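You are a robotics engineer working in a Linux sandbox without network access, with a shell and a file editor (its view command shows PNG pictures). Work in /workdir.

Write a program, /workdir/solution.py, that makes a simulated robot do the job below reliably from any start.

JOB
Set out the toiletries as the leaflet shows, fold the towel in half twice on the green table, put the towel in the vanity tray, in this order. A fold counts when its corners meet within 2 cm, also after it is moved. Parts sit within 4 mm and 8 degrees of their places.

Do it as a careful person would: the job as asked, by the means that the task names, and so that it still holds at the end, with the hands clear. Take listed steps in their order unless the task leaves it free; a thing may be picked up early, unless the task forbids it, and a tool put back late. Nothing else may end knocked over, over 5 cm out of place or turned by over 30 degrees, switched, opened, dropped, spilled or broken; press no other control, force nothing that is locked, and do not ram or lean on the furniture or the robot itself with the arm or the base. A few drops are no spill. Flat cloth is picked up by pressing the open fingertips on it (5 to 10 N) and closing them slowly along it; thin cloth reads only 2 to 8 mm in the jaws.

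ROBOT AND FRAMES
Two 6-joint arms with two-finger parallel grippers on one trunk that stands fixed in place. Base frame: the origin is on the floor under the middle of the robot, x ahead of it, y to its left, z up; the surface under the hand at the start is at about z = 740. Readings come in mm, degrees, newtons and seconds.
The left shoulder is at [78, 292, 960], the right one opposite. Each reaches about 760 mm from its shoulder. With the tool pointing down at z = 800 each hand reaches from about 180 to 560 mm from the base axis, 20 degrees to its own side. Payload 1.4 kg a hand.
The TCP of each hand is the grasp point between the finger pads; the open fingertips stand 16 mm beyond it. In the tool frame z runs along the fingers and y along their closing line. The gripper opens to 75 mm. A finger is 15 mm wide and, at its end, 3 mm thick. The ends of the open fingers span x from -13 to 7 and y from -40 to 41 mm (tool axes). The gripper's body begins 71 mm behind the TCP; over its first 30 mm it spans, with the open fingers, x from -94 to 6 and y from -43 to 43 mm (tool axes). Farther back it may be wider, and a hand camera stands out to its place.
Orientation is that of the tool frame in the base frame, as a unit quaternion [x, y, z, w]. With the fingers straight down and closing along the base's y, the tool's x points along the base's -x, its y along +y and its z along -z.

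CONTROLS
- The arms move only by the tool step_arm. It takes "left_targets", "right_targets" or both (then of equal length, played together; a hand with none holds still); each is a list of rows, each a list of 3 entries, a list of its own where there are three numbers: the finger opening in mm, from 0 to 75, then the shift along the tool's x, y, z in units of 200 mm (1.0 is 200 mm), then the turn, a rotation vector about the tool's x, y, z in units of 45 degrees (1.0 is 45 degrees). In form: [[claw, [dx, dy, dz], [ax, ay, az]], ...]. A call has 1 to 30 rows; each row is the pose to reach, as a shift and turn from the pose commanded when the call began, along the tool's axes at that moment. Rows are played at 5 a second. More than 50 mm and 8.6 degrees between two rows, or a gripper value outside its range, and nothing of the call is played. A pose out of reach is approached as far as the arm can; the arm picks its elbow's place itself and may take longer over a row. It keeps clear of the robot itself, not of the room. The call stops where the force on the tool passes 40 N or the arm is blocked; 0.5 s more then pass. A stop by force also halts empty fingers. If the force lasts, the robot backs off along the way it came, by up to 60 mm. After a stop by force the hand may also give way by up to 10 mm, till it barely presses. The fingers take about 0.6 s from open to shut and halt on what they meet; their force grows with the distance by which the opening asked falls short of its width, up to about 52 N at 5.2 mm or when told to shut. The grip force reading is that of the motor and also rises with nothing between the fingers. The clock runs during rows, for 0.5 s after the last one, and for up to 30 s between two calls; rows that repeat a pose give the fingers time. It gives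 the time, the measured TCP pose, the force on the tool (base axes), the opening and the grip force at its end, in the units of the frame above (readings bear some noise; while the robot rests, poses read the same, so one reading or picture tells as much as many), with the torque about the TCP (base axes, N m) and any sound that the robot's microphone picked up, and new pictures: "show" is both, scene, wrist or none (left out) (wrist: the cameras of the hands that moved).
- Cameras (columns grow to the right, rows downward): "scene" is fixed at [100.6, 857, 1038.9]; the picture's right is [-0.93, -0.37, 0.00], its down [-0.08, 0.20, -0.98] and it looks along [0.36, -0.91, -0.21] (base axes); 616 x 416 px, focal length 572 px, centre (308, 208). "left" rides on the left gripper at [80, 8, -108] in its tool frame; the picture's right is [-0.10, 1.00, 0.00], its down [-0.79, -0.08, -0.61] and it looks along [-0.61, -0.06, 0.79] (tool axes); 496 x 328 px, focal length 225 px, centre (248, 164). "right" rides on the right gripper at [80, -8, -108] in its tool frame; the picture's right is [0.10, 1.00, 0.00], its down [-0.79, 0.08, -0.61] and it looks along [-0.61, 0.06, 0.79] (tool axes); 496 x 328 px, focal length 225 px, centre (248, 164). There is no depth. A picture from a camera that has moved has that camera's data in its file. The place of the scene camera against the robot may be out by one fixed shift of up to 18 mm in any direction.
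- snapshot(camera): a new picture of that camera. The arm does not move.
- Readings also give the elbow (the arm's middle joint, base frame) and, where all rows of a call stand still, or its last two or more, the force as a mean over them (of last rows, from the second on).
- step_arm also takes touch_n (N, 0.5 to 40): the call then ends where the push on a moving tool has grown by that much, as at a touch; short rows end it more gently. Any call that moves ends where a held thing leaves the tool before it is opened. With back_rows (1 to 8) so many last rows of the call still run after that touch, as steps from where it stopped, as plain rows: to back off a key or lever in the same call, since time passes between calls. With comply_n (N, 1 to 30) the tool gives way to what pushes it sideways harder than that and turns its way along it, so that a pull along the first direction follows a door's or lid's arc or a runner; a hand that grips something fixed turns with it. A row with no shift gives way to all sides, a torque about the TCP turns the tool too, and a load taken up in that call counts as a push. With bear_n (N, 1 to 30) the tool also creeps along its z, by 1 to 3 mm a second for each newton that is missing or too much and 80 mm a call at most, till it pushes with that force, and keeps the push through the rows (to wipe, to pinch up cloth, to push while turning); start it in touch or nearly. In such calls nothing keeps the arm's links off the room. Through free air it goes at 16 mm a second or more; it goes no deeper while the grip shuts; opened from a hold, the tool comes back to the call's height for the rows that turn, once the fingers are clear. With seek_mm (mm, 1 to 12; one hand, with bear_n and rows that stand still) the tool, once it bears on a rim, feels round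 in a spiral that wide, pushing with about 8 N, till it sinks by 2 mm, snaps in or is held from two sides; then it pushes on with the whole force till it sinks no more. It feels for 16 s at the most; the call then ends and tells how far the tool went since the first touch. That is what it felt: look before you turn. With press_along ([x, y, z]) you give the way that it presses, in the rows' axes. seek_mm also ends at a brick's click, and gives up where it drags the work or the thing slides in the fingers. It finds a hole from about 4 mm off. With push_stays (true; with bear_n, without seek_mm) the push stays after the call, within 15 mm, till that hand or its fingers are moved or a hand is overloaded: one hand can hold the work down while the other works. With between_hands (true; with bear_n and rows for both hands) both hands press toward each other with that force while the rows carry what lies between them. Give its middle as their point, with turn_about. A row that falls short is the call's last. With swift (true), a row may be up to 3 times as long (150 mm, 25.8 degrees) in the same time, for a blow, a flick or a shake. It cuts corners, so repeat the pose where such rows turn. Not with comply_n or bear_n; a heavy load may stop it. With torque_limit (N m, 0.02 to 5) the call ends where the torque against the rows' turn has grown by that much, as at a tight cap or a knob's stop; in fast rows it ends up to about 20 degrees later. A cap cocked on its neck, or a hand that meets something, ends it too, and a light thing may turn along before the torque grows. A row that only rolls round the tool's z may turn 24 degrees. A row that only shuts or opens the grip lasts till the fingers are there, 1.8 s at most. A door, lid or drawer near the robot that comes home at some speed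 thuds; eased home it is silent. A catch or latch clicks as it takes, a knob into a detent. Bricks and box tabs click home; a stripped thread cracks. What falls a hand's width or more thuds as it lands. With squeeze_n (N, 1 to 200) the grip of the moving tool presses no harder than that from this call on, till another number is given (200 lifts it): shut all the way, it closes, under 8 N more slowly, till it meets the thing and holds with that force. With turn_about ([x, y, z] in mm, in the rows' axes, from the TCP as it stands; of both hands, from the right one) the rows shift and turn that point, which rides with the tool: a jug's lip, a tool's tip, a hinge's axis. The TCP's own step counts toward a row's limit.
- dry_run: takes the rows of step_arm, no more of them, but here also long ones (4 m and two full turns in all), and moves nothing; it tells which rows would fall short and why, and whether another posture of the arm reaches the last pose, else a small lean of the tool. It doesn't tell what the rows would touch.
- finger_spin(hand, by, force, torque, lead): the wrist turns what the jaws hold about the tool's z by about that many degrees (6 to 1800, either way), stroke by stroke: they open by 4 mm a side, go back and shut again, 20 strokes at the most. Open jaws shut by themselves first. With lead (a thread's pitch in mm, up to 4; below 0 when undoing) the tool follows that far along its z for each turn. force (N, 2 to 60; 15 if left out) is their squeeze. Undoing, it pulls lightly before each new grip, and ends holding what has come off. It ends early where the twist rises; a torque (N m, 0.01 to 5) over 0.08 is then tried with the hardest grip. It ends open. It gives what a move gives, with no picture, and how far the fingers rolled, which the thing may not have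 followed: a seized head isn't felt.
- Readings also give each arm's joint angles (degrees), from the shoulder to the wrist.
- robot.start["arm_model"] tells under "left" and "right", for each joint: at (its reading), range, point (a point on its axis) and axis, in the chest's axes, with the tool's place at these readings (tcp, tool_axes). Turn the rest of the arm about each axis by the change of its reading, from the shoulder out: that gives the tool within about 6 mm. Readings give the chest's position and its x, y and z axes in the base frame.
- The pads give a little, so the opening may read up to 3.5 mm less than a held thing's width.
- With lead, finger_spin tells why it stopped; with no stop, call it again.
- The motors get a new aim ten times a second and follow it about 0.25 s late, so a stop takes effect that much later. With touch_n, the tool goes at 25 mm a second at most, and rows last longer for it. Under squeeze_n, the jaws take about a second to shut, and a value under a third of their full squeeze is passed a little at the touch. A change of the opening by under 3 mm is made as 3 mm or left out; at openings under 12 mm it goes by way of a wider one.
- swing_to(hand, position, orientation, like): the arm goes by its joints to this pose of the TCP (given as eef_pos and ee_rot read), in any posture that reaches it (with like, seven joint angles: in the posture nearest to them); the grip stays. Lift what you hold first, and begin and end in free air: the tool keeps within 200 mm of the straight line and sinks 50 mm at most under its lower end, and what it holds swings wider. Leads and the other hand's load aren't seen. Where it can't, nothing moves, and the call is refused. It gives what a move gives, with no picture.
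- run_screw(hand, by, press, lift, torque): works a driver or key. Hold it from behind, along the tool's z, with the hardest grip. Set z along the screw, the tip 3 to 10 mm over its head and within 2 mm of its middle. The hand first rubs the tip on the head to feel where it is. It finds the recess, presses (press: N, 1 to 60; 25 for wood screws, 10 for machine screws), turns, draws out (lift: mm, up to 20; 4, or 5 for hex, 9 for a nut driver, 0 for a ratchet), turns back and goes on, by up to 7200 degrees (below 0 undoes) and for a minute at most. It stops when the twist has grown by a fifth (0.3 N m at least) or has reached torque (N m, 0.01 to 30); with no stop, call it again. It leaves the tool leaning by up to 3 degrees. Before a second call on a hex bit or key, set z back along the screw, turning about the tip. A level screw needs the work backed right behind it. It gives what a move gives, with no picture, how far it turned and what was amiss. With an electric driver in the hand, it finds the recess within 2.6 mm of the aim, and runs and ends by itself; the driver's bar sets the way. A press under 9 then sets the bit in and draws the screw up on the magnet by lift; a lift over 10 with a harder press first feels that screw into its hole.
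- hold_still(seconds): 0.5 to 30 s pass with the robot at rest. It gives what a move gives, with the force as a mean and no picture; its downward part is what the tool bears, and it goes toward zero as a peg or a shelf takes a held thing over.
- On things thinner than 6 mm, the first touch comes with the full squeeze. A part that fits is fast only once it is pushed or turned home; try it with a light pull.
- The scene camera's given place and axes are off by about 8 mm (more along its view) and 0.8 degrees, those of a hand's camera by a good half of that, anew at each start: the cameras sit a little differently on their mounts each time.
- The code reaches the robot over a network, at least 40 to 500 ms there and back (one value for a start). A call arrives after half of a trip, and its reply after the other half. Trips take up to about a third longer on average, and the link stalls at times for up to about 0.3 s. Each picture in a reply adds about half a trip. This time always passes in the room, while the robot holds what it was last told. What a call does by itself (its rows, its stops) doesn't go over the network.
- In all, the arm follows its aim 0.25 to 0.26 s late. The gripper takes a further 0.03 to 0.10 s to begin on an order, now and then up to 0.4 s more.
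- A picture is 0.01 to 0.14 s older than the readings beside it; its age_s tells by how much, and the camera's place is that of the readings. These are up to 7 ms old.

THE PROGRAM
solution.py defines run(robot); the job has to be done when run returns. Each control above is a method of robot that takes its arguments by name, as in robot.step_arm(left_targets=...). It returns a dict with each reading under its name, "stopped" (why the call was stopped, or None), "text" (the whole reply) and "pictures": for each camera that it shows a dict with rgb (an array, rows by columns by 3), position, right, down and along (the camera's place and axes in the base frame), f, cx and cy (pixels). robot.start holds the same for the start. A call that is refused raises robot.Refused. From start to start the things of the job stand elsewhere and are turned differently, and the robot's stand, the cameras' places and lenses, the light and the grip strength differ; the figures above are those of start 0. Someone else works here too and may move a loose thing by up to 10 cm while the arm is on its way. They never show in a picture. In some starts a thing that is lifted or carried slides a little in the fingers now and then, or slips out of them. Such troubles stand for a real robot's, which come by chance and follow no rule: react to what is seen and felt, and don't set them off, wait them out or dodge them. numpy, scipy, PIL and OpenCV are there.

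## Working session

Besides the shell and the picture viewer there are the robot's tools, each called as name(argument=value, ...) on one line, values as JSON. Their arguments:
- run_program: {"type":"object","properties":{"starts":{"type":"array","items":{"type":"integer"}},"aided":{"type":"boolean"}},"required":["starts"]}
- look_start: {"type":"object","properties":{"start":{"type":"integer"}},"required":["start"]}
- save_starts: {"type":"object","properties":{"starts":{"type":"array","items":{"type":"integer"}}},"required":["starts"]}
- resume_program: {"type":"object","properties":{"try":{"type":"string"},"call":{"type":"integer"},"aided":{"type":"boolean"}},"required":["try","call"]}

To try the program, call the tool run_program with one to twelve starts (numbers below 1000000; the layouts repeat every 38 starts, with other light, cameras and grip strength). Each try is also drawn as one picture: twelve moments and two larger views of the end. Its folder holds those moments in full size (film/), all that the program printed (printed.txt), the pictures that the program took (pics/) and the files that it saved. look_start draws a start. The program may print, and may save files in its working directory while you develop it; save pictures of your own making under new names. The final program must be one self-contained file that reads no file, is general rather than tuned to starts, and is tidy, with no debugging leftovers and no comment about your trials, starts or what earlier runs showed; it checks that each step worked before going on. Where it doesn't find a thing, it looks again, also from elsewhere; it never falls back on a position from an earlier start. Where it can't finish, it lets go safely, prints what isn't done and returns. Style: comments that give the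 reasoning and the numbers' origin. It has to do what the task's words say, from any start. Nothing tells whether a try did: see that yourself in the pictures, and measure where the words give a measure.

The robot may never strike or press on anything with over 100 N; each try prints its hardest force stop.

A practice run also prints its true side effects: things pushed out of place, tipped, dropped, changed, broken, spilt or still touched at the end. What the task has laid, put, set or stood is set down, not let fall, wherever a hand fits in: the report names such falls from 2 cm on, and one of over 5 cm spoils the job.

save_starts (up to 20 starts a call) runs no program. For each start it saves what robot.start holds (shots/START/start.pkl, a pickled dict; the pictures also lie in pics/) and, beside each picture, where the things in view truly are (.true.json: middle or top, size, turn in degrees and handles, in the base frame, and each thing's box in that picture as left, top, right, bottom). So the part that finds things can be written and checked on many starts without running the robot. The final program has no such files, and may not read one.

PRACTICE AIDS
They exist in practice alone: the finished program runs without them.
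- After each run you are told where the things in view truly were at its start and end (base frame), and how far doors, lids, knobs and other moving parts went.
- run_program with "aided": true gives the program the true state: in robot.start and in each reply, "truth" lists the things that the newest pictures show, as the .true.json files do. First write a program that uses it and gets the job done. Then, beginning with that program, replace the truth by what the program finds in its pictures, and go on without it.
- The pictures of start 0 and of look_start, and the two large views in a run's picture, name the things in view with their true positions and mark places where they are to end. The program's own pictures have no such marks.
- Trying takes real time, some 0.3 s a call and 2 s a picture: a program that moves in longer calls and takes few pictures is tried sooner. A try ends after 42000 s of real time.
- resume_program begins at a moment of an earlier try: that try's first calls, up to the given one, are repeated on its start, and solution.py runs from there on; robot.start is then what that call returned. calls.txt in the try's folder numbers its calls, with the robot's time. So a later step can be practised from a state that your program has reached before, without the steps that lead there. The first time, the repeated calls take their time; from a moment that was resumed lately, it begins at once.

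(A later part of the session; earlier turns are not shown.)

run_program(starts=[0,1,2,7,11,17,20,34], aided=true)

```text
start 0: the program ran to its end; ended at 436 s after 312 calls; force stops 0; side effects: none; picture: runs/024_start0/film.png
truly, at the start (base frame, mm): lotion bottle middle [371.0, 185.0, 779.0], turned 177.0 degrees; mouthwash bottle middle [467.0, 154.0, 779.0], turned 16.0 degrees; bath gel bottle middle [321.0, -171.0, 779.0], turned -171.0 degrees; dental kit middle [473.0, -358.0, 785.0], turned 52.0 degrees; wrapped soap middle [318.0, 3.0, 750.0], turned -2.0 degrees; towel middle [483.0, 265.0, 760.0], its own corners [[502.0, 305.0, 743.0], [526.0, 184.0, 744.0], [438.0, 149.0, 744.0], [431.0, 386.0, 743.0]], 31% lying open; green table top [630.0, 170.0, 740.0], turned -90.0 degrees; vanity tray top [520.0, -91.0, 746.0], turned -90.0 degrees; vanity tray middle [520.0, -125.0, 752.0], turned -90.0 degrees
truly, at the end (base frame, mm): lotion bottle middle [629.0, -228.0, 787.0], turned 119.0 degrees; mouthwash bottle middle [580.0, -228.0, 787.0], turned -18.0 degrees; bath gel bottle middle [321.0, -171.0, 779.0], turned -171.0 degrees; dental kit middle [473.0, -358.0, 785.0], turned 52.0 degrees; wrapped soap middle [318.0, 3.0, 750.0], turned -2.0 degrees; towel middle [483.0, 265.0, 760.0], its own corners [[502.0, 305.0, 743.0], [526.0, 185.0, 744.0], [438.0, 149.0, 744.0], [431.0, 386.0, 743.0]], 31% lying open; green table top [630.0, 170.0, 740.0], turned -90.0 degrees; vanity tray top [520.0, -91.0, 746.0], turned -90.0 degrees; vanity tray middle [520.0, -125.0, 752.0], turned -90.0 degrees
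 ~~~~~~~~~~^^^^^^^^^^^^^^^^^^^^^^^^^^^^
  File "solution.py", line 1421, in bring
    held = self.pick_up(arm, item, grasp, views)
  File "solution.py", line 1287, in pick_up
    raise Failure("the %s is no longer where it was" % item.name)
<run_path>.Failure: the bath gel is no longer where it was

start 1: the program ran to its end; ended at 664 s after 434 calls; force stops 0; side effects: none; picture: runs/024_start1/film.png
truly, at the start (base frame, mm): lotion bottle middle [430.0, 69.0, 779.0], turned 90.0 degrees; mouthwash bottle middle [443.0, -75.0, 779.0], turned 164.0 degrees; bath gel bottle middle [449.0, -278.0, 779.0], turned 85.0 degrees; dental kit middle [400.0, -146.0, 785.0], turned -89.0 degrees; wrapped soap middle [544.0, -404.0, 750.0], turned -158.0 degrees; towel middle [536.0, 372.0, 762.0], its own corners [[544.0, 408.0, 743.0], [600.0, 292.0, 743.0], [539.0, 264.0, 770.0], [454.0, 470.0, 743.0]], 30% lying open; green table top [730.0, 170.0, 740.0], turned -90.0 degrees; vanity tray top [620.0, -91.0, 746.0], turned -90.0 degrees; vanity tray middle [620.0, -125.0, 752.0], turned -90.0 degrees
truly, at the end (base frame, mm): lotion bottle middle [731.0, -228.0, 787.0], turned 41.0 degrees; mouthwash bottle middle [680.0, -229.0, 787.0], turned 88.0 degrees; bath gel bottle middle [631.0, -228.0, 787.0], turned 82.0 degrees; dental kit middle [581.0, -228.0, 793.0], turned -90.0 degrees; wrapped soap middle [521.0, -229.0, 768.0], turned -169.0 degrees; towel middle [457.0, 167.0, 753.0], its own corners [[403.0, 76.0, 769.0], [388.0, 75.0, 743.0], [389.0, 88.0, 749.0], [414.0, 52.0, 743.0]], 28% lying open; green table top [730.0, 170.0, 740.0], turned -90.0 degrees; vanity tray top [620.0, -91.0, 746.0], turned -90.0 degrees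; vanity tray middle [620.0, -125.0, 752.0], turned -90.0 degrees

start 2: the program ran to its end; ended at 589 s after 320 calls; force stops 0; side effects: none; picture: runs/024_start2/film.png
truly, at the start (base frame, mm): lotion bottle middle [329.0, -387.0, 779.0], turned 47.0 degrees; mouthwash bottle middle [305.0, 117.0, 779.0], turned 123.0 degrees; bath gel bottle middle [391.0, 57.0, 779.0], turned -28.0 degrees; dental kit middle [236.0, -207.0, 785.0], turned 74.0 degrees; wrapped soap middle [214.0, -274.0, 750.0], turned -172.0 degrees; towel middle [309.0, 242.0, 759.0], its own corners [[315.0, 272.0, 743.0], [362.0, 170.0, 744.0], [271.0, 117.0, 743.0], [235.0, 356.0, 743.0]], 32% lying open; green table top [530.0, 120.0, 740.0], turned -90.0 degrees; vanity tray top [420.0, -141.0, 746.0], turned -90.0 degrees; vanity tray middle [420.0, -175.0, 752.0], turned -90.0 degrees; leaflet middle [695.0, -27.0, 873.0], turned -86.0 degrees
truly, at the end (base frame, mm): lotion bottle middle [529.0, -278.0, 787.0], turned 63.0 degrees; mouthwash bottle middle [480.0, -278.0, 787.0], turned 63.0 degrees; bath gel bottle middle [391.0, 57.0, 779.0], turned -28.0 degrees; dental kit middle [236.0, -207.0, 785.0], turned 74.0 degrees; wrapped soap middle [214.0, -274.0, 750.0], turned -172.0 degrees; towel middle [309.0, 242.0, 759.0], its own corners [[315.0, 272.0, 743.0], [362.0, 170.0, 744.0], [271.0, 117.0, 743.0], [235.0, 356.0, 743.0]], 32% lying open; green table top [530.0, 120.0, 740.0], turned -90.0 degrees; vanity tray top [420.0, -141.0, 746.0], turned -90.0 degrees; vanity tray middle [420.0, -175.0, 752.0], turned -90.0 degrees; leaflet middle [695.0, -27.0, 873.0], turned -86.0 degrees
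 ~~~~~~~~~~^^^^^^^^^^^^^^^^^^^^^^^^^^^^
  File "solution.py", line 1421, in bring
    held = self.pick_up(arm, item, grasp, views)
  File "solution.py", line 1287, in pick_up
    raise Failure("the %s is no longer where it was" % item.name)
<run_path>.Failure: the bath gel is no longer where it was

start 7: the program ran to its end; ended at 519 s after 314 calls; force stops 0; side effects: none; picture: runs/024_start7/film.png
truly, at the start (base frame, mm): lotion bottle middle [452.0, 135.0, 779.0], turned -22.0 degrees; mouthwash bottle middle [364.0, -148.0, 779.0], turned 84.0 degrees; bath gel bottle middle [369.0, -233.0, 779.0], turned 98.0 degrees; dental kit middle [385.0, -371.0, 785.0], turned 83.0 degrees; wrapped soap middle [443.0, 44.0, 750.0], turned -172.0 degrees; towel middle [533.0, 317.0, 760.0], its own corners [[525.0, 355.0, 743.0], [621.0, 281.0, 744.0], [591.0, 218.0, 752.0], [421.0, 371.0, 743.0]], 32% lying open; green table top [680.0, 120.0, 740.0], turned -90.0 degrees; vanity tray top [570.0, -141.0, 746.0], turned -90.0 degrees; vanity tray middle [570.0, -175.0, 752.0], turned -90.0 degrees
truly, at the end (base frame, mm): bath gel bottle middle [369.0, -233.0, 779.0], turned 98.0 degrees; dental kit middle [385.0, -371.0, 785.0], turned 83.0 degrees; wrapped soap middle [443.0, 44.0, 750.0], turned -172.0 degrees; towel middle [533.0, 317.0, 760.0], its own corners [[525.0, 355.0, 743.0], [621.0, 281.0, 744.0], [591.0, 218.0, 752.0], [421.0, 371.0, 743.0]], 32% lying open; green table top [680.0, 120.0, 740.0], turned -90.0 degrees; vanity tray top [570.0, -141.0, 746.0], turned -90.0 degrees; vanity tray middle [570.0, -175.0, 752.0], turned -90.0 degrees
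 ~~~~~~~~~~^^^^^^^^^^^^^^^^^^^^^^^^^^^^
  File "solution.py", line 1421, in bring
    held = self.pick_up(arm, item, grasp, views)
  File "solution.py", line 1287, in pick_up
    raise Failure("the %s is no longer where it was" % item.name)
<run_path>.Failure: the bath gel is no longer where it was

start 11: the program ran to its end; ended at 475 s after 306 calls; force stops 0; side effects: none; picture: runs/024_start11/film.png
truly, at the start (base frame, mm): lotion bottle middle [330.0, -195.0, 779.0], turned 93.0 degrees; mouthwash bottle middle [295.0, -38.0, 779.0], turned -113.0 degrees; bath gel bottle middle [358.0, -44.0, 779.0], turned -7.0 degrees; dental kit middle [335.0, -323.0, 785.0], turned 57.0 degrees; wrapped soap middle [385.0, -432.0, 750.0], turned 158.0 degrees; towel middle [460.0, 178.0, 761.0], its own corners [[469.0, 211.0, 743.0], [531.0, 104.0, 743.0], [464.0, 73.0, 748.0], [368.0, 282.0, 743.0]], 31% lying open; green table top [630.0, 70.0, 740.0], turned -90.0 degrees; vanity tray top [520.0, -191.0, 746.0], turned -90.0 degrees; vanity tray middle [520.0, -225.0, 752.0], turned -90.0 degrees
truly, at the end (base frame, mm): lotion bottle middle [629.0, -328.0, 787.0], turned 34.0 degrees; mouthwash bottle middle [579.0, -328.0, 787.0], turned 179.0 degrees; bath gel bottle middle [358.0, -44.0, 779.0], turned -7.0 degrees; dental kit middle [335.0, -323.0, 785.0], turned 57.0 degrees; wrapped soap middle [385.0, -432.0, 750.0], turned 158.0 degrees; towel middle [460.0, 178.0, 761.0], its own corners [[469.0, 211.0, 743.0], [531.0, 104.0, 743.0], [464.0, 73.0, 748.0], [368.0, 282.0, 743.0]], 31% lying open; green table top [630.0, 70.0, 740.0], turned -90.0 degrees; vanity tray top [520.0, -191.0, 746.0], turned -90.0 degrees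; vanity tray middle [520.0, -225.0, 752.0], turned -90.0 degrees
 ~~~~~~~~~~^^^^^^^^^^^^^^^^^^^^^^^^^^^^
  File "solution.py", line 1421, in bring
    held = self.pick_up(arm, item, grasp, views)
  File "solution.py", line 1287, in pick_up
    raise Failure("the %s is no longer where it was" % item.name)
<run_path>.Failure: the bath gel is no longer where it was

start 17: the program ran to its end; ended at 1225 s after 697 calls; force stops 0; side effects: none; picture: runs/024_start17/film.png
truly, at the start (base frame, mm): lotion bottle middle [343.0, 144.0, 779.0], turned -38.0 degrees; mouthwash bottle middle [360.0, -269.0, 779.0], turned 141.0 degrees; bath gel bottle middle [286.0, 198.0, 779.0], turned 143.0 degrees; dental kit middle [213.0, -78.0, 785.0], turned -50.0 degrees; wrapped soap middle [214.0, -268.0, 750.0], turned 136.0 degrees; towel middle [309.0, 397.0, 760.0], its own corners [[325.0, 437.0, 743.0], [358.0, 317.0, 744.0], [266.0, 276.0, 743.0], [247.0, 525.0, 743.0]], 32% lying open; green table top [530.0, 220.0, 740.0], turned -90.0 degrees; vanity tray top [420.0, -41.0, 746.0], turned -90.0 degrees; vanity tray middle [420.0, -75.0, 752.0], turned -90.0 degrees
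truly, at the end (base frame, mm): lotion bottle middle [531.0, -178.0, 787.0], turned -87.0 degrees; mouthwash bottle middle [481.0, -181.0, 787.0], turned 165.0 degrees; bath gel bottle middle [431.0, -178.0, 787.0], turned 86.0 degrees; dental kit middle [379.0, -179.0, 793.0], turned -90.0 degrees; wrapped soap middle [320.0, -177.0, 768.0], turned -50.0 degrees; towel middle [331.0, 208.0, 752.0], its own corners [[270.0, 129.0, 749.0], [263.0, 101.0, 749.0], [271.0, 118.0, 758.0], [267.0, 128.0, 743.0]], 28% lying open; green table top [530.0, 220.0, 740.0], turned -90.0 degrees; vanity tray top [420.0, -41.0, 746.0], turned -90.0 degrees; vanity tray middle [420.0, -75.0, 752.0], turned -90.0 degrees; leaflet middle [702.0, 84.0, 873.0], turned -97.0 degrees

start 20: the program ran to its end; ended at 409 s after 290 calls; force stops 0; side effects: none; picture: runs/024_start20/film.png
truly, at the start (base frame, mm): lotion bottle middle [345.0, -52.0, 779.0], turned -56.0 degrees; mouthwash bottle middle [310.0, -337.0, 779.0], turned -49.0 degrees; bath gel bottle middle [333.0, -175.0, 779.0], turned 53.0 degrees; dental kit middle [319.0, -260.0, 785.0], turned 114.0 degrees; wrapped soap middle [366.0, -526.0, 750.0], turned -54.0 degrees; towel middle [447.0, 196.0, 763.0], its own corners [[444.0, 230.0, 743.0], [530.0, 156.0, 743.0], [480.0, 97.0, 760.0], [348.0, 262.0, 743.0]], 28% lying open; green table top [630.0, 20.0, 740.0], turned -90.0 degrees; vanity tray top [520.0, -241.0, 746.0], turned -90.0 degrees; vanity tray middle [520.0, -275.0, 752.0], turned -90.0 degrees
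truly, at the end (base frame, mm): lotion bottle middle [629.0, -378.0, 787.0], turned -115.0 degrees; mouthwash bottle middle [579.0, -377.0, 787.0], turned -18.0 degrees; bath gel bottle middle [333.0, -175.0, 779.0], turned 53.0 degrees; dental kit middle [319.0, -260.0, 785.0], turned 114.0 degrees; wrapped soap middle [366.0, -526.0, 750.0], turned -54.0 degrees; towel middle [447.0, 196.0, 763.0], its own corners [[444.0, 230.0, 743.0], [530.0, 156.0, 743.0], [480.0, 97.0, 760.0], [348.0, 262.0, 743.0]], 28% lying open; green table top [630.0, 20.0, 740.0], turned -90.0 degrees; vanity tray top [520.0, -241.0, 746.0], turned -90.0 degrees; vanity tray middle [520.0, -275.0, 752.0], turned -90.0 degrees
 ~~~~~~~~~~^^^^^^^^^^^^^^^^^^^^^^^^^^^^
  File "solution.py", line 1421, in bring
    held = self.pick_up(arm, item, grasp, views)
  File "solution.py", line 1287, in pick_up
    raise Failure("the %s is no longer where it was" % item.name)
<run_path>.Failure: the bath gel is no longer where it was

start 34: the program ran to its end; ended at 690 s after 518 calls; force stops 0; side effects: none; picture: runs/024_start34/film.png
truly, at the start (base frame, mm): lotion bottle middle [498.0, 31.0, 779.0], turned -170.0 degrees; mouthwash bottle middle [346.0, 171.0, 779.0], turned -61.0 degrees; bath gel bottle middle [416.0, 131.0, 779.0], turned 146.0 degrees; dental kit middle [448.0, 84.0, 785.0], turned 20.0 degrees; wrapped soap middle [630.0, -22.0, 750.0], turned -7.0 degrees; towel middle [227.0, 544.0, 760.0], its own corners [[207.0, 569.0, 743.0], [317.0, 527.0, 743.0], [287.0, 434.0, 745.0], [108.0, 564.0, 743.0]], 31% lying open; green table top [431.0, 530.0, 740.0], turned -45.0 degrees; vanity tray top [538.0, 268.0, 746.0], turned -45.0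 degrees; vanity tray middle [562.0, 244.0, 752.0], turned -45.0 degrees; leaflet middle [693.0, 540.0, 873.0], turned -50.0 degrees
truly, at the end (base frame, mm): lotion bottle middle [714.0, 248.0, 787.0], turned 148.0 degrees; mouthwash bottle middle [678.0, 213.0, 787.0], turned -18.0 degrees; bath gel bottle middle [643.0, 179.0, 787.0], turned -180.0 degrees; dental kit middle [607.0, 142.0, 793.0], turned 134.0 degrees; wrapped soap middle [565.0, 101.0, 768.0], turned 7.0 degrees; towel middle [263.0, 515.0, 743.0], its own corners [[322.0, 742.0, 743.0], [460.0, 374.0, 744.0], [198.0, 284.0, 743.0], [65.0, 656.0, 743.0]], 100% lying open; green table top [431.0, 530.0, 740.0], turned -45.0 degrees; vanity tray top [538.0, 268.0, 746.0], turned -45.0 degrees
S / 2 * heading(inward), TABLE_Z), inward, gap=JAWS)
           ~~~~~~~~~^^^^^^^^^^^^^^^^^^^^^^^^^^^^^^^^^^^^^^^^^^^^^^^^^^^^^^^^^^^^^^^^^^^^^^^^
  File "solution.py", line 1563, in pose
    raise Failure("a part of the towel is out of reach")
<run_path>.Failure: a part of the towel is out of reach
```

```bash
cd /workdir && ls && wc -l src/* && cat src/00_head.py src/10_arm.py
```

```text
both.py
build.py
ck0.py
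col0.py
col1.py
col2.py
col3.pkl
col3.py
col4.py
dr0.py
ed.py
exp
fr0.pkl
fr0.py
fr1.py
fr2.py
it0.py
it1.pkl
it1.py
it2.py
it3.py
it4.pkl
it4.py
it5.py
it6.py
it7.py
kin.py
ks.py
lay.py
mont.py
nf.sh
pics
pl0.py
pl1.py
pl2.py
pl3.py
rm0.py
rp.py
runs
shots
shots.py
solution.py
src
st0.py
start0
summ.py
t1.py
tip0.py
tip1.py
tr0.py
tr1.pkl
tr1.py
tr2.pkl
tr2.py
tr3.py
tr4.py
v
    90 src/00_head.py
   306 src/10_arm.py
    86 src/20_view.py
   289 src/30_tray.py
   172 src/40_room.py
   169 src/50_items.py
   355 src/55_setout.py
   327 src/60_towel.py
   142 src/dev.py
  1936 total
"""Set out the toiletries, fold the towel twice and lay it in the vanity tray.

Lengths are in mm and angles in degrees, in the base frame unless said otherwise.
"""
import cv2
import numpy as np
from scipy import ndimage
from scipy.spatial.transform import Rotation

TABLE_Z = 740.0
UP = np.array([0.0, 0.0, 1.0])
OPEN = 75.0
TIP = 16.0  # the fingertips stand this far beyond the TCP


class Failure(Exception):
    """A step did not work."""


class Slipped(Failure):
    """The hand has lost what it held."""


# ---------------------------------------------------------------- geometry

def turn(degrees):
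    """Rotation matrices for rotation vectors."""
    return Rotation.from_rotvec(np.radians(degrees)).as_matrix()


def turn_of(matrix):
    """Rotation vectors for rotation matrices."""
    return np.degrees(Rotation.from_matrix(matrix).as_rotvec())


def tool(yaw, pitch=0.0, roll=0.0):
    """Tool axes. With no pitch the fingers point down and the camera looks
    toward `yaw`; pitch swings the fingertips out that way."""
    angles = np.stack(np.broadcast_arrays(yaw, -np.asarray(pitch), roll), -1)
    return Rotation.from_euler("ZYX", angles, degrees=True).as_matrix() @ np.diag([-1.0, 1.0, -1.0])


def align(a, b):
    """The smallest rotation that turns the unit vector a into b."""
    axis = np.cross(a, b)
    return turn(unit(axis) * np.degrees(np.arctan2(norm(axis), np.dot(a, b))))


def heading(yaw):
    """Level unit vectors."""
    yaw = np.radians(yaw)
    return np.stack([np.cos(yaw), np.sin(yaw), 0 * yaw], -1)


def bearing(v):
    return np.degrees(np.arctan2(v[..., 1], v[..., 0]))


def wrap(angle, period=360.0):
    return (angle + period / 2) % period - period / 2


def norm(v):
    return np.linalg.norm(v, axis=-1)


def unit(v):
    return v / (norm(v)[..., None] + 1e-9)


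def at(xy, z):
    """The given points, moved to height z."""
    xy = np.asarray(xy, float)[..., :2]
    return np.concatenate([xy, np.broadcast_to(z, xy.shape[:-1])[..., None]], -1)


def grid(*axes):
    return np.stack(np.meshgrid(*axes, indexing="ij"), -1)


def between(rows, places):
    """Rows read off at fractional places."""
    return np.stack([np.interp(places, np.arange(len(rows)), column) for column in np.transpose(rows)], -1)


def apply(R, v):
    """R @ v for stacks of matrices and vectors."""
    return np.einsum("...ij,...j->...i", R, v)


# ---------------------------------------------------------------- the arms

# A joint trails its command by this much, as friction holds it against its soft drive.
DRAG = np.array([0.26, 0.72, 0.55, 0.48, 0.38, 0.33])
# The drives' stiffness, N mm per degree.
STIFFNESS = np.array([1300.0, 1300.0, 1300.0, 250.0, 250.0, 250.0])
# Half the play between motor and link. Gravity takes it up in the three pitch joints.
PLAY = np.array([0.12, 0.0, 0.0, 0.0, 0.08, 0.0])
# Hand drawn in before its own shoulder, fingers down, high over the table.
PARKED = np.array([0.0, 2.0, 98.0, 80.0, 90.0, 0.0])
# What the arm's controller keeps the hand out of: a column under each shoulder, and the plate
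# that both stand on (its upper front corner).
COLUMN_RADIUS, COLUMN_TOP, PLINTH = 70.0, 960.0, np.array([163.0, 425.0, 858.0])
# The corners of the open fingertips that stand highest in a hand picture (tool axes).
TIP_MARKS = np.array([[7.0, -39.25, 14.0], [7.0, 39.25, 14.0]])


class Arm:
    """Kinematics of one arm, as read and as calibrated, and its present state."""

    def __init__(self, name, start):
        model, picture = start["arm_model"][name], start["pictures"][name]
        chest, axes = np.array(start["chest position"]), np.array(start["chest axes"])
        self.name = name
        self.joints = [i for i, axis in enumerate(model["axis"]) if np.any(axis)]
        self.q0 = np.array(model["at"])[self.joints]
        self.low, self.high = np.array(model["range"])[self.joints].T
        self.points = np.array(model["point"])[self.joints] @ axes + chest
        self.axes = unit(np.array(model["axis"])[self.joints] @ axes)
        self.p0 = np.array(model["tcp"]) @ axes + chest
        self.R0 = turn(turn_of((np.array(model["tool_axes"]) @ axes).T))
        self.eye = self.R0.T @ (picture["position"] - self.p0)
        self.eye_axes = self.R0.T @ camera_axes(picture)
        self.base = self.points[0]
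        # Joint offsets (6), shift of the whole arm (3), the camera's turn (3) and shift (3) on its mount.
        self.errors = np.zeros(15)
        self.q = self.q0.copy()
        self.command = self.q0.copy()
        self.slack = np.zeros(6)
        self.gap = self.opening = OPEN  # as asked and as read
        self.force = np.zeros(3)
        self.white = table_colour(picture["rgb"])

    def chain(self, q):
        """TCP, tool axes, joint points and joint axes for rows of joint angles."""
        q = np.atleast_2d(q)
        R, t, points, axes = np.tile(np.eye(3), (len(q), 1, 1)), 0.0, [], []
        for i in range(6):
            points.append(R @ self.points[i] + t)
            axes.append(R @ self.axes[i])
            R = R @ turn(np.outer(q[:, i] - self.q0[i], self.axes[i]))
            t = points[i] - R @ self.points[i]
        return R @ self.p0 + t, R @ self.R0, np.stack(points, 1), np.stack(axes, 1)

    def jacobian(self, q):
        """Shift of the TCP and turn of the tool per degree of each joint."""
        p, _, points, axes = self.chain(q)
        return np.concatenate([np.radians(np.cross(axes, p[:, None] - points)), axes], 2).transpose(0, 2, 1)

    def lean(self, q):
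        """What to add to the commands for each newton that the hand is to press down."""
        return -np.degrees(self.jacobian(q)[:, 2]) / STIFFNESS

    def pose(self, q=None):
        """Where the hand truly is at these motor angles (by default, now)."""
        q = self.q + self.slack if q is None else q
        links = q + self.errors[:6]
        links[..., 1] += 0.25 * np.sin(np.radians(q[..., 1]))  # the arm bends as it leans out
        p, R = self.chain(links)[:2]
        p = p + self.errors[6:9]
        return (p, R) if q.ndim > 1 else (p[0], R[0])

    def mount(self):
        """The camera's true place and axes in the tool frame."""
        return self.eye + self.errors[12:], turn(self.errors[9:12]) @ self.eye_axes

    def camera(self, p, R):
        eye, axes = self.mount()
        return p + R @ eye, R @ axes

    def solve(self, p, R, seed=None, margin=2.0):
        """Motor angles that truly bring the hand to the poses, and whether they do."""
        single = np.ndim(p) == 1 and np.ndim(R) == 2
        n = max(len(np.atleast_2d(p)), R.size // 9)
        p, R = np.broadcast_to(p, (n, 3)), np.broadcast_to(R, (n, 3, 3))
        if seed is None:
            seed = np.tile([0.0, 25.0, 80.0, 50.0, 90.0, 0.0], (n, 1))
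            azimuth = bearing(p + R @ [-44.0, 0.0, -167.0] - self.base)  # of the wrist's middle
            seed[:, 0] = self.axes[0, 2] * azimuth
            seed[:, 5] = self.axes[0, 2] * wrap(azimuth + 90 - bearing(R[:, :, 1]))
        q, miss = self.converge(np.broadcast_to(seed, (n, 6)), p, R, 3.0, margin)
        reached = miss < 0.5
        if not reached.all():  # then the place matters more than the tilt
            q[~reached] = self.converge(q[~reached], p[~reached], R[~reached], 0.3, margin)[0]
        reached &= self.elbow_room(q) > 2 * margin
        return (q[0], reached[0]) if single else (q, reached)

    def elbow_room(self, q):
        """For rows of angles, how far the hand stays from the robot's own body."""
        (p, R), balls = self.chain(q)[:2], hand_balls(60.0)
        centres = p[:, None] + balls[:, :3] @ R.transpose(0, 2, 1)
        column = norm(at(centres - self.base, np.maximum(centres[..., 2] - COLUMN_TOP, 0))) - COLUMN_RADIUS
        plinth = norm(np.maximum(np.maximum(centres, centres * [1, -1, 1]) - PLINTH, 0))
        return (np.minimum(column, plinth) - balls[:, 3]).min(1)

    def converge(self, q, p, R, mm_per_degree, margin):
        """Damped Newton steps within the joints' ranges. Returns the angles and what they miss by."""
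        weight = np.repeat([1, mm_per_degree], 3)
        low, high = self.low + margin, self.high - margin
        low[2] = 20 + margin  # the elbow is straight at 14 degrees
        for _ in range(14):
            now_p, now_R = self.pose(q)
            miss = np.c_[p - now_p, turn_of(R @ now_R.transpose(0, 2, 1))] * weight
            if np.abs(miss).max() < 0.01:
                break
            J = self.jacobian(q + self.errors[:6]) * weight[:, None]
            for _ in range(2):  # the second time without the joints that push against their stops
                Jt = J.transpose(0, 2, 1)
                step = np.linalg.solve(Jt @ J + 0.02 * np.eye(6), Jt @ miss[..., None])[..., 0]
                J = J * ~(((q <= low) & (step < 0)) | ((q >= high) & (step > 0)))[:, None]
            q = np.clip(q + step / np.maximum(1, np.abs(step).max(1, keepdims=True) / 25), low, high)
        return np.array(q), norm(miss)

    def read(self, reply):
        """Take over a reply. Joints are read to 0.1 degrees, a millimetre at the
        hand; the finer reading of the TCP sharpens them."""
        q = np.array(reply[self.name + "_joint angles"])[self.joints]
        J = self.jacobian(q)[0, :3]
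        miss = reply[self.name + "_eef_pos"] - self.chain(q)[0][0]
        self.follow(q + np.linalg.solve(J.T @ J + 10 * np.eye(6), J.T @ miss))
        self.opening = reply[self.name + "_finger_gap"]
        self.force = np.array(reply[self.name + "_wrist_force"])

    def follow(self, q):
        self.slack = np.clip(self.slack - (q - self.q), -PLAY, PLAY)
        self.q = q


def hand_balls(gap):
    """Balls (x, y, z, radius in tool axes) that fill out the fingers, the gripper and its camera."""
    finger = [(0, 2, 10, 6), (0, 4, -5, 7), (-14, 4, -5, 7), (-3, 7, -24, 11), (-26, 7, -24, 11),
              (-8, 11, -50, 16), (-40, 10, -52, 16), (-78, 8, -62, 16)]
    balls = [(x, side * (gap / 2 + y), z, r) for x, y, z, r in finger for side in (-1, 1)]
    balls += [(x, y, -84, 22) for x in (-16, -44, -74) for y in (-24, 24)]
    balls += [(-44, 0, -130, 38), (-44, 0, -185, 38), (-100, 0, -185, 48),
              (10, 0, -120, 10), (35, 0, -120, 10), (60, 0, -120, 10), (88, 0, -118, 17)]
    return np.array(balls, float)


class Body:
    """Moves the arms and takes their pictures."""

    def __init__(self, robot):
        self.robot = robot
        self.left, self.right = self.arms = [Arm(name, robot.start) for name in ("left", "right")]

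    def call(self, control, **arguments):
        reply = getattr(self.robot, control)(**arguments)
        for arm in self.arms:
            arm.read(reply)
        return reply

    def anchor(self, arm):
        """Rows count from the commanded pose, which no reading gives. Command the present pose
        outright, so that it is known from here on."""
        p, R = self.chain_pose(arm)
        like = np.zeros(7)
        like[arm.joints] = arm.command = arm.q.copy()
        try:
            self.call("swing_to", hand=arm.name, position=p.tolist(),
                      orientation=Rotation.from_matrix(R).as_quat().tolist(), like=like.tolist())
        except self.robot.Refused as refusal:  #dbg
            note("anchor refused", refusal)  #dbg
        except self.robot.Refused:
            pass  # the reading is then the best guess

    @staticmethod
    def chain_pose(arm):
        p, R = arm.chain(arm.q)[:2]
        return p[0], R[0]

    def play(self, tracks, **options):
        """Send rows of commanded joint angles and openings, {arm: (angles, gaps)}."""
        tracks = split_long_rows(tracks)
        for first in range(0, max(len(angles) for angles, _ in tracks.values()), 30):
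            targets = {}
            for arm, (angles, gaps) in tracks.items():
                angles, gaps = angles[first:first + 30], gaps[first:first + 30]
                p, R = arm.chain(np.r_[[arm.command], angles])[:2]
                shifts, turns = (p[1:] - p[0]) @ R[0] / 200, turn_of(R[0].T @ R[1:]) / 45
                targets[arm.name + "_targets"] = [[float(np.clip(g, 0, OPEN)), s.tolist(), t.tolist()]
                                                  for g, s, t in zip(gaps, shifts, turns)]
            reply = self.call("step_arm", **targets, **options)
            for arm, (angles, _) in tracks.items():
                arm.command, arm.gap = angles[:first + 30][-1], targets[arm.name + "_targets"][-1][0]
            if reply["stopped"]:
                note("STOPPED", reply["stopped"])  #dbg
                for arm in tracks:
                    self.anchor(arm)
                raise (Slipped if "left the tool" in reply["stopped"] else Failure)(reply["stopped"])
            for arm in tracks:
                if arm.name + " hand out of reach" in reply["text"]:
                    short = norm(arm.pose(arm.command)[0] - arm.pose()[0])
                    self.anchor(arm)
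                    if short > 15:
                        raise Failure("the %s arm did not get to its goal" % arm.name)

    def track(self, tracks, press=0.0, **options):
        """Lead the joints along rows of angles, commanding each ahead by its drag."""
        commands = {}
        for arm, (angles, gaps) in tracks.items():
            lead, leads = np.clip(arm.command - arm.q, -DRAG, DRAG), []
            for q in angles:
                lead = np.clip(lead + 12 * (q - arm.q), -DRAG, DRAG)
                leads.append(lead)
                arm.follow(q)
            commands[arm] = (angles + leads + press * arm.lean(angles), gaps)
        self.play(commands, **options)

    def move_all(self, paths, speed=150.0, **options):
        """Move hands together in straight lines through {arm: [(p, R) or (p, R, gap), ...]}."""
        knots, spans = {}, 1e-3
        for arm, path in paths.items():
            p, R = (np.array([now] + [knot[i] for knot in path]) for i, now in enumerate(arm.pose()))
            gaps = [arm.gap]
            for knot in path:
                gaps.append(knot[2] if len(knot) > 2 else gaps[-1])
            turns = turn_of(R[1:] @ R[:-1].transpose(0, 2, 1))
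            knots[arm] = p, R, turns, gaps
            spans = np.maximum(spans, np.maximum(norm(np.diff(p, axis=0)) / speed, norm(turns) / 30))
        share = timing(spans)
        leg = np.minimum(share.astype(int), len(spans) - 1)
        part = (share - leg)[:, None]
        tracks = {}
        for arm, (p, R, turns, gaps) in knots.items():
            angles, reached = arm.solve(p[leg] + part * (p[leg + 1] - p[leg]), turn(part * turns[leg]) @ R[leg], arm.q)
            if norm(arm.pose(angles)[0] - p[leg] - part * (p[leg + 1] - p[leg])).max() > 2: note("unreached rows", arm.name, int((~reached).sum()), len(reached), p[-1])  #dbg
            tracks[arm] = angles, np.interp(share, np.arange(len(gaps)), gaps)
        self.track(tracks, **options)

    def move(self, arm, *path, **options):
        self.move_all({arm: path}, **options)

    def swing(self, goals, speed=190.0):
        """Move by the joints to {arm: angles}, or through rows of them. That stays in reach all the way."""
        stops, spans = {arm: np.vstack([arm.q, q]) for arm, q in goals.items()}, 1e-3
        for arm, q in stops.items():
            p, R = arm.pose(between(q, np.linspace(0, len(q) - 1, 10 * len(q) - 9)))
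            steps = np.maximum(norm(np.diff(p, axis=0)) / speed, norm(turn_of(R[1:] @ R[:-1].transpose(0, 2, 1))) / 32)
            spans = np.maximum(spans, 10 * steps.reshape(-1, 10).max(1))
        self.track({arm: (between(q, timing(spans)), arm.gap) for arm, q in stops.items()})

    def nudge(self, arm, tip, goal):
        """A small step of a point of the tool toward a goal. Any joint that turns back sticks and then jumps, so
        only the shoulder and the wrist are used: on the way down they keep their direction."""
        (p, R), J, fine = arm.pose(), arm.jacobian(arm.q)[0], [1, 3, 4]
        step, lead = np.zeros(6), arm.command - arm.q
        step[fine] = np.linalg.solve((J[:3] + np.radians(np.cross(J[3:].T, R @ tip)).T)[:, fine], goal - p - R @ tip)
        pull = np.sign(step) * np.clip(np.sign(step) * lead, 0.7 * DRAG, 1.3 * DRAG)
        lead = np.where(np.abs(step) > 0.09, step + pull, np.clip(lead, -0.5 * DRAG, 0.5 * DRAG))
        self.play({arm: ((arm.q + lead)[None], arm.gap)})
        p, R = arm.pose()
        return p + R @ tip

    def lower(self, arm, tip, goal):
        """Let a point of the tool down to a goal, in steps so short that the soft arm presses with 3 N at most.
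        Returns where the point has got to."""
        step = np.clip(-2.5 * arm.jacobian(arm.q)[0, 2] @ arm.lean(arm.q)[0], 4, 9)
        halts, point = 0, arm.pose()[0] + arm.pose()[1] @ tip
        while halts < 2 and point[2] > goal[2] + 0.5:
            before, point = point, self.nudge(arm, tip, at(goal, max(point[2] - step, goal[2] - 2.5)))
            halts += point[2] > before[2] - 1.2
            note("    lower", point - goal)  #dbg
        return point

    def grip(self, arm, gap, rows=1, press=0.0, **options):
        """Work the fingers, over that many rows, with the arm at rest or first made to press down (N)."""
        gaps = np.r_[[arm.gap] * (2 if press else 0), np.linspace(arm.gap, gap, rows + 1)[1:]]
        leans = np.outer(np.linspace(0.7, 1, len(gaps)), press * arm.lean(arm.q))
        self.play({arm: (arm.command + leans, gaps)}, **options)

    def look(self, arm):
        self.call("hold_still", seconds=0.5)  # a picture is older than its pose, so the arm must be at rest
        return View(arm, self.robot.snapshot(camera=arm.name)["pictures"][arm.name])


def split_long_rows(tracks):
    """Put in rows wherever a step would come near the limit of 50 mm and 8.6 degrees."""
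    rows, parts = {}, 1
    for arm, (angles, gaps) in tracks.items():
        rows[arm] = np.c_[np.r_[[arm.command], angles], np.r_[arm.gap, np.broadcast_to(gaps, len(angles))]]
        p, R = arm.chain(rows[arm][:, :6])[:2]
        sizes = np.maximum(norm(np.diff(p, axis=0)) / 48, norm(turn_of(R[1:] @ R[:-1].transpose(0, 2, 1))) / 7.6)
        parts = np.maximum(parts, np.ceil(sizes).astype(int))
    for arm, r in rows.items():
        rows[arm] = np.concatenate([np.linspace(a, b, n + 1)[1:] for a, b, n in zip(r, r[1:], parts)])
    return {arm: (r[:, :6], r[:, 6]) for arm, r in rows.items()}


def timing(spans):
    """How far along legs of these durations (s) each row is, easing in and out over two rows."""
    ends = np.r_[0, np.cumsum(spans)]
    steps = np.convolve(np.ones(int(np.ceil(5 * ends[-1]))), [1, 2, 1])
    return np.interp(np.cumsum(steps) / steps.sum() * ends[-1], ends, np.arange(len(ends)))
```

```bash
cd /workdir && cat src/50_items.py
```

```text
# ---------------------------------------------------------------- seeing the toiletries

# Colours as (View.red, View.blue). A pixel belongs to the nearest.
PALETTE = [("table", 0.0, 0.0), ("towel", 0.28, 0.0), ("grey", 0.17, 0.14), ("wood", 0.47, -0.28),
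           ("lotion", 0.46, 0.12), ("lotion", 0.6, -0.05), ("mouthwash", -0.25, 0.3), ("bath gel", 0.65, -0.42),
           ("dental kit", -0.17, -0.12), ("soap", 0.3, -0.18)]
SURE = 0.3  # the least score of a true match


def colour_mask(view, name):
    distances = [np.hypot(view.red - red, view.blue - blue) for _, red, blue in PALETTE]
    mask = view.free & np.array([entry[0] == name for entry in PALETTE])[np.argmin(distances, 0)]
    if name == "bath gel":  # wood is as orange as this cap only where it is much darker
        mask &= view.red + 0.1 * np.log(0.01 + view.light / np.median(np.r_[80, view.light[view.table()]])) > 0.635
    return mask


class Item:
    """One of the toiletries. Its own frame has the origin in the middle of its foot, with z up."""

    round, yaws, falls = True, [0], []  # the turns in which it is sought, standing and fallen over
    leeway = 9.0  # seen upright this near to its seat, it can only be in the well

    def __init__(self, name, seat):
        self.name, self.seat = name, seat
        self.height, self.radius = 2 * self.half[2], self.half[0] if self.round else norm(self.half[:2])
        self.foot, self.axes, self.hunch = None, np.eye(3), None

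    def edges(self, eye):
        """Points on the edges that show from `eye` (own frame), and the edges' directions there."""
        out = heading(np.arange(0, 360, 12.0))
        points, ways = [], []
        for z, radius in self.rings:
            shows = (out @ eye > radius) | (self.height - 2 < z < eye[2]) | (eye[2] < z < 2)
            points.append(at(radius * out[shows], z))
            ways.append(np.cross(UP, out[shows]))
        for low, high, radius in self.walls:
            spread = np.degrees(np.arccos(min(1, radius / norm(eye[:2]))))
            for side in heading(bearing(eye) + np.array([-spread, spread])):
                heights = np.arange(low + 2, high, 3 / max(norm(unit(eye)[:2]), 0.05))
                points.append(radius * side + np.outer(heights, UP))
                ways.append(np.outer(1 + 0 * heights, UP))
        return np.concatenate(points), np.concatenate(ways)

    def width(self, grasp):
        return 2 * (self.half[0] if self.round else np.abs(grasp[:, 1]) @ self.half)

    def balls(self, foot, axes):
        heights = np.linspace(10, self.height - 10, int(self.height // 15))
        return np.c_[foot + np.outer(heights, axes[:, 2]), [self.radius + 1.5] * len(heights)]

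    def fit(self, views, foot, axes, doubt, rounds=9, by_colour=0.7):
        """Lay the item's edges on those in the views, from a guess that may be off by `doubt`: three shifts and
        three turns, or rows of such that go together. Each round draws poses about the best of the round before.
        Returns a score, the foot and the axes."""
        masks = [colour_mask(view, self.name) for view in views]
        middle, random = self.height / 2 * UP, np.random.default_rng(0)
        doubt = np.diag(doubt) if np.ndim(doubt) == 1 else np.array(doubt)
        mean, spread = np.zeros(len(doubt)), np.eye(len(doubt))
        for _ in range(rounds):
            draws = np.r_[[mean], random.multivariate_normal(mean, spread, 160)]
            R = turn(draws @ doubt[:, 3:]) @ axes
            p = foot + axes @ middle + draws @ doubt[:, :3] - R @ middle
            edge, edge_count, colour, colour_count = 0, 10, 0, 1
            for view, mask in zip(views, masks):
                points, ways = self.edges((view.eye - p[0]) @ R[0])
                pixels = view.project(p[:, None] + points @ R.transpose(0, 2, 1))
                across = unit(view.project(p[0] + (points + ways) @ R[0].T) - pixels[0])[:, ::-1] * [1, -1]
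                across *= np.clip(0.7 * pixels.std(0).mean(), 1, 4)
                shows = np.minimum(pick(view.free, pixels[0] + 2 * across), pick(view.free, pixels[0] - 2 * across)) > 0.9
                one, other = (cv2.remap(view.rgb, (pixels + side * across).astype(np.float32), None, cv2.INTER_LINEAR,
                                        borderMode=cv2.BORDER_REPLICATE) for side in (-1, 1))
                contrast = norm(one - other) / (norm(one + other) / 2 + 25)
                edge, edge_count = edge + (contrast / (contrast + 0.2)) @ shows, edge_count + shows.sum()
                spots = view.project(p[:, None] + self.coloured @ R.transpose(0, 2, 1))
                colour, colour_count = colour + pick(mask, spots).sum(1), colour_count + pick(view.free, spots[0]).sum()
            score = edge / edge_count * (1 - by_colour * (1 - colour / colour_count))
            best = draws[np.argsort(score * (1 - 0.003 * (draws ** 2).sum(1)))[-16:]]
            mean, spread = best.mean(0), 0.15 * spread + (best - mean).T @ (best - mean) / len(best)
        self.parts = edge[0] / edge_count, colour[0] / colour_count  #dbg
        return score[0], p[0], R[0]

    def showing(self, views, foot, axes):
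        """The views that would show the item in this pose, nearest first."""
        views = [view for view in views if view.sample(view.free, foot + self.coloured @ axes.T).min() > 0.9]
        return sorted(views, key=lambda view: norm(view.eye - foot))

    def candidates(self, room, views, points):
        """The few places on the table from which these points (offsets) best cover the item's colour."""
        cells = at(room.chart.cells, TABLE_Z)
        level = cells + points[:, 2].max() * UP
        votes = sum(view.sample(colour_mask(view, self.name), level) for view in views)
        votes = ndimage.gaussian_filter(votes / (1 + sum(view.sample(view.free, level) for view in views)), 0.7)
        votes = np.mean([room.chart.read(votes, cells + point) for point in points], 0) * (room.table > 0)
        peaks = (votes == ndimage.maximum_filter(votes, 7)) & (votes > max(0.15, 0.6 * votes.max()))
        return cells[peaks][np.argsort(-votes[peaks])[:5]]

    def find(self, room, views, sure=1.35 * SURE):
        """Search the views for the item, standing or else lying. True if it shows."""
        standing = [turn(yaw * UP) for yaw in self.yaws]
        lying = [turn(yaw * UP) @ turn(fall) for yaw in range(0, 360, 30) for fall in self.falls]
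        self.hunch = None
        for attitudes in (standing, lying):
            found = []
            for axes in attitudes:
                lift = np.abs(axes[2, :2]) @ self.half[:2] * UP
                for place in self.candidates(room, views, self.coloured @ axes.T + lift):
                    foot = at(place, room.tray.ground(place)) + lift
                    near = self.showing(views, foot, axes)[:3]
                    self.hunch = place if self.hunch is None else self.hunch
                    if len(near) > 1:
                        found.append((*self.fit(near, foot, axes, [4, 4, 4, 3, 3, 15], 6), near))
            found = [result for result in found if result[1][2] > TABLE_Z - 10]
            if found:
                _, foot, axes, near = max(found, key=lambda result: result[0])
                score, foot, axes = self.fit(near, foot, axes, [2, 2, 3, 3, 3, 5])
                note("find", self.name, "%.2f" % score, np.array(self.parts), foot, axes[:, 2], np.sort([f[0] for f in found])[::-1][:7])  #dbg
                if score > sure and self.rest(room.tray, near, foot, axes):
                    return True
                self.hunch = at(foot, TABLE_Z) if score > 0.8 * SURE else self.hunch
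        return False

    def rest(self, tray, views, foot, axes):
        """Take over a pose, refined in the knowledge that a thing which nearly rests flat on the ground does so."""
        middle, up = foot + self.half[2] * axes[:, 2], np.abs(axes[2]).argmax()
        ground = tray.ground(middle)
        if abs(axes[2, up]) > 0.97 and abs(middle[2] - self.half[up] - ground) < (12 if ground <= TRAY_FLOOR else 7):
            axes = align(axes[:, up] * np.sign(axes[2, up]), UP) @ axes
            foot = at(middle, ground + self.half[up]) - self.half[2] * axes[:, 2]
        score, foot, axes = self.fit(views, foot, axes, [5, 5, 0.3, 0, 0, 4], 11)
        note("rest", self.name, "%.2f" % score, np.array(self.parts), foot, "off truth", off_truth(tray, self, foot, axes))  #dbg
        if score > SURE:
            self.foot, self.axes = foot, axes
        return score > SURE


class Bottle(Item):
    half, hold = np.array([15.0, 15.0, 39.0]), 50.0
    falls = [[0, 90, 0]]
    rings = [(0, 15), (20, 15), (51, 15), (56.5, 15), (62.5, 11.3), (77.5, 11.4)]  # foot, label, shoulder, cap
    walls = [(0, 56, 15), (62, 78, 11.3)]
    coloured = grid([-6, 6], [-6, 6], [65, 74]).reshape(-1, 3)


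class Soap(Item):
    half, hold = np.array([23.0, 23.0, 10.0]), 15.0
    leeway = 3.5  # its well is shallow, so it may rest on the rim close by
    rings = [(1, 23), (19, 23), (20.3, 12.3)]  # foot, top, label
    walls = [(0, 20, 23)]
    coloured = at(17.5 * heading(np.arange(0, 360, 36)), 20)


class Carton(Item):
    half, hold = np.array([11.0, 17.0, 45.0]), 58.0
    round, yaws, falls = False, [0, 45, 90, 135], [[0, 90, 0], [90, 0, 0]]
    coloured = grid([-6, 6], [-12, 12], [50, 85]).reshape(-1, 3)

    def edges(self, eye):
        points, ways = [], []
        for way, one, other in (np.roll(np.eye(3), i, 0) for i in range(3)):
            for faces in ([one, other], [one, -other], [-one, other], [-one, -other]):
                middle = self.half * (UP + sum(faces))
                if (faces @ (eye - middle)).max() > 0:
                    count = int(self.half @ way / 1.5 * norm(np.cross(way, unit(eye - middle)))) + 1
                    points.append(middle + np.outer(np.linspace(-0.9, 0.9, count), way * self.half))
                    ways.append([way] * count)
        return np.concatenate(points), np.concatenate(ways)
```

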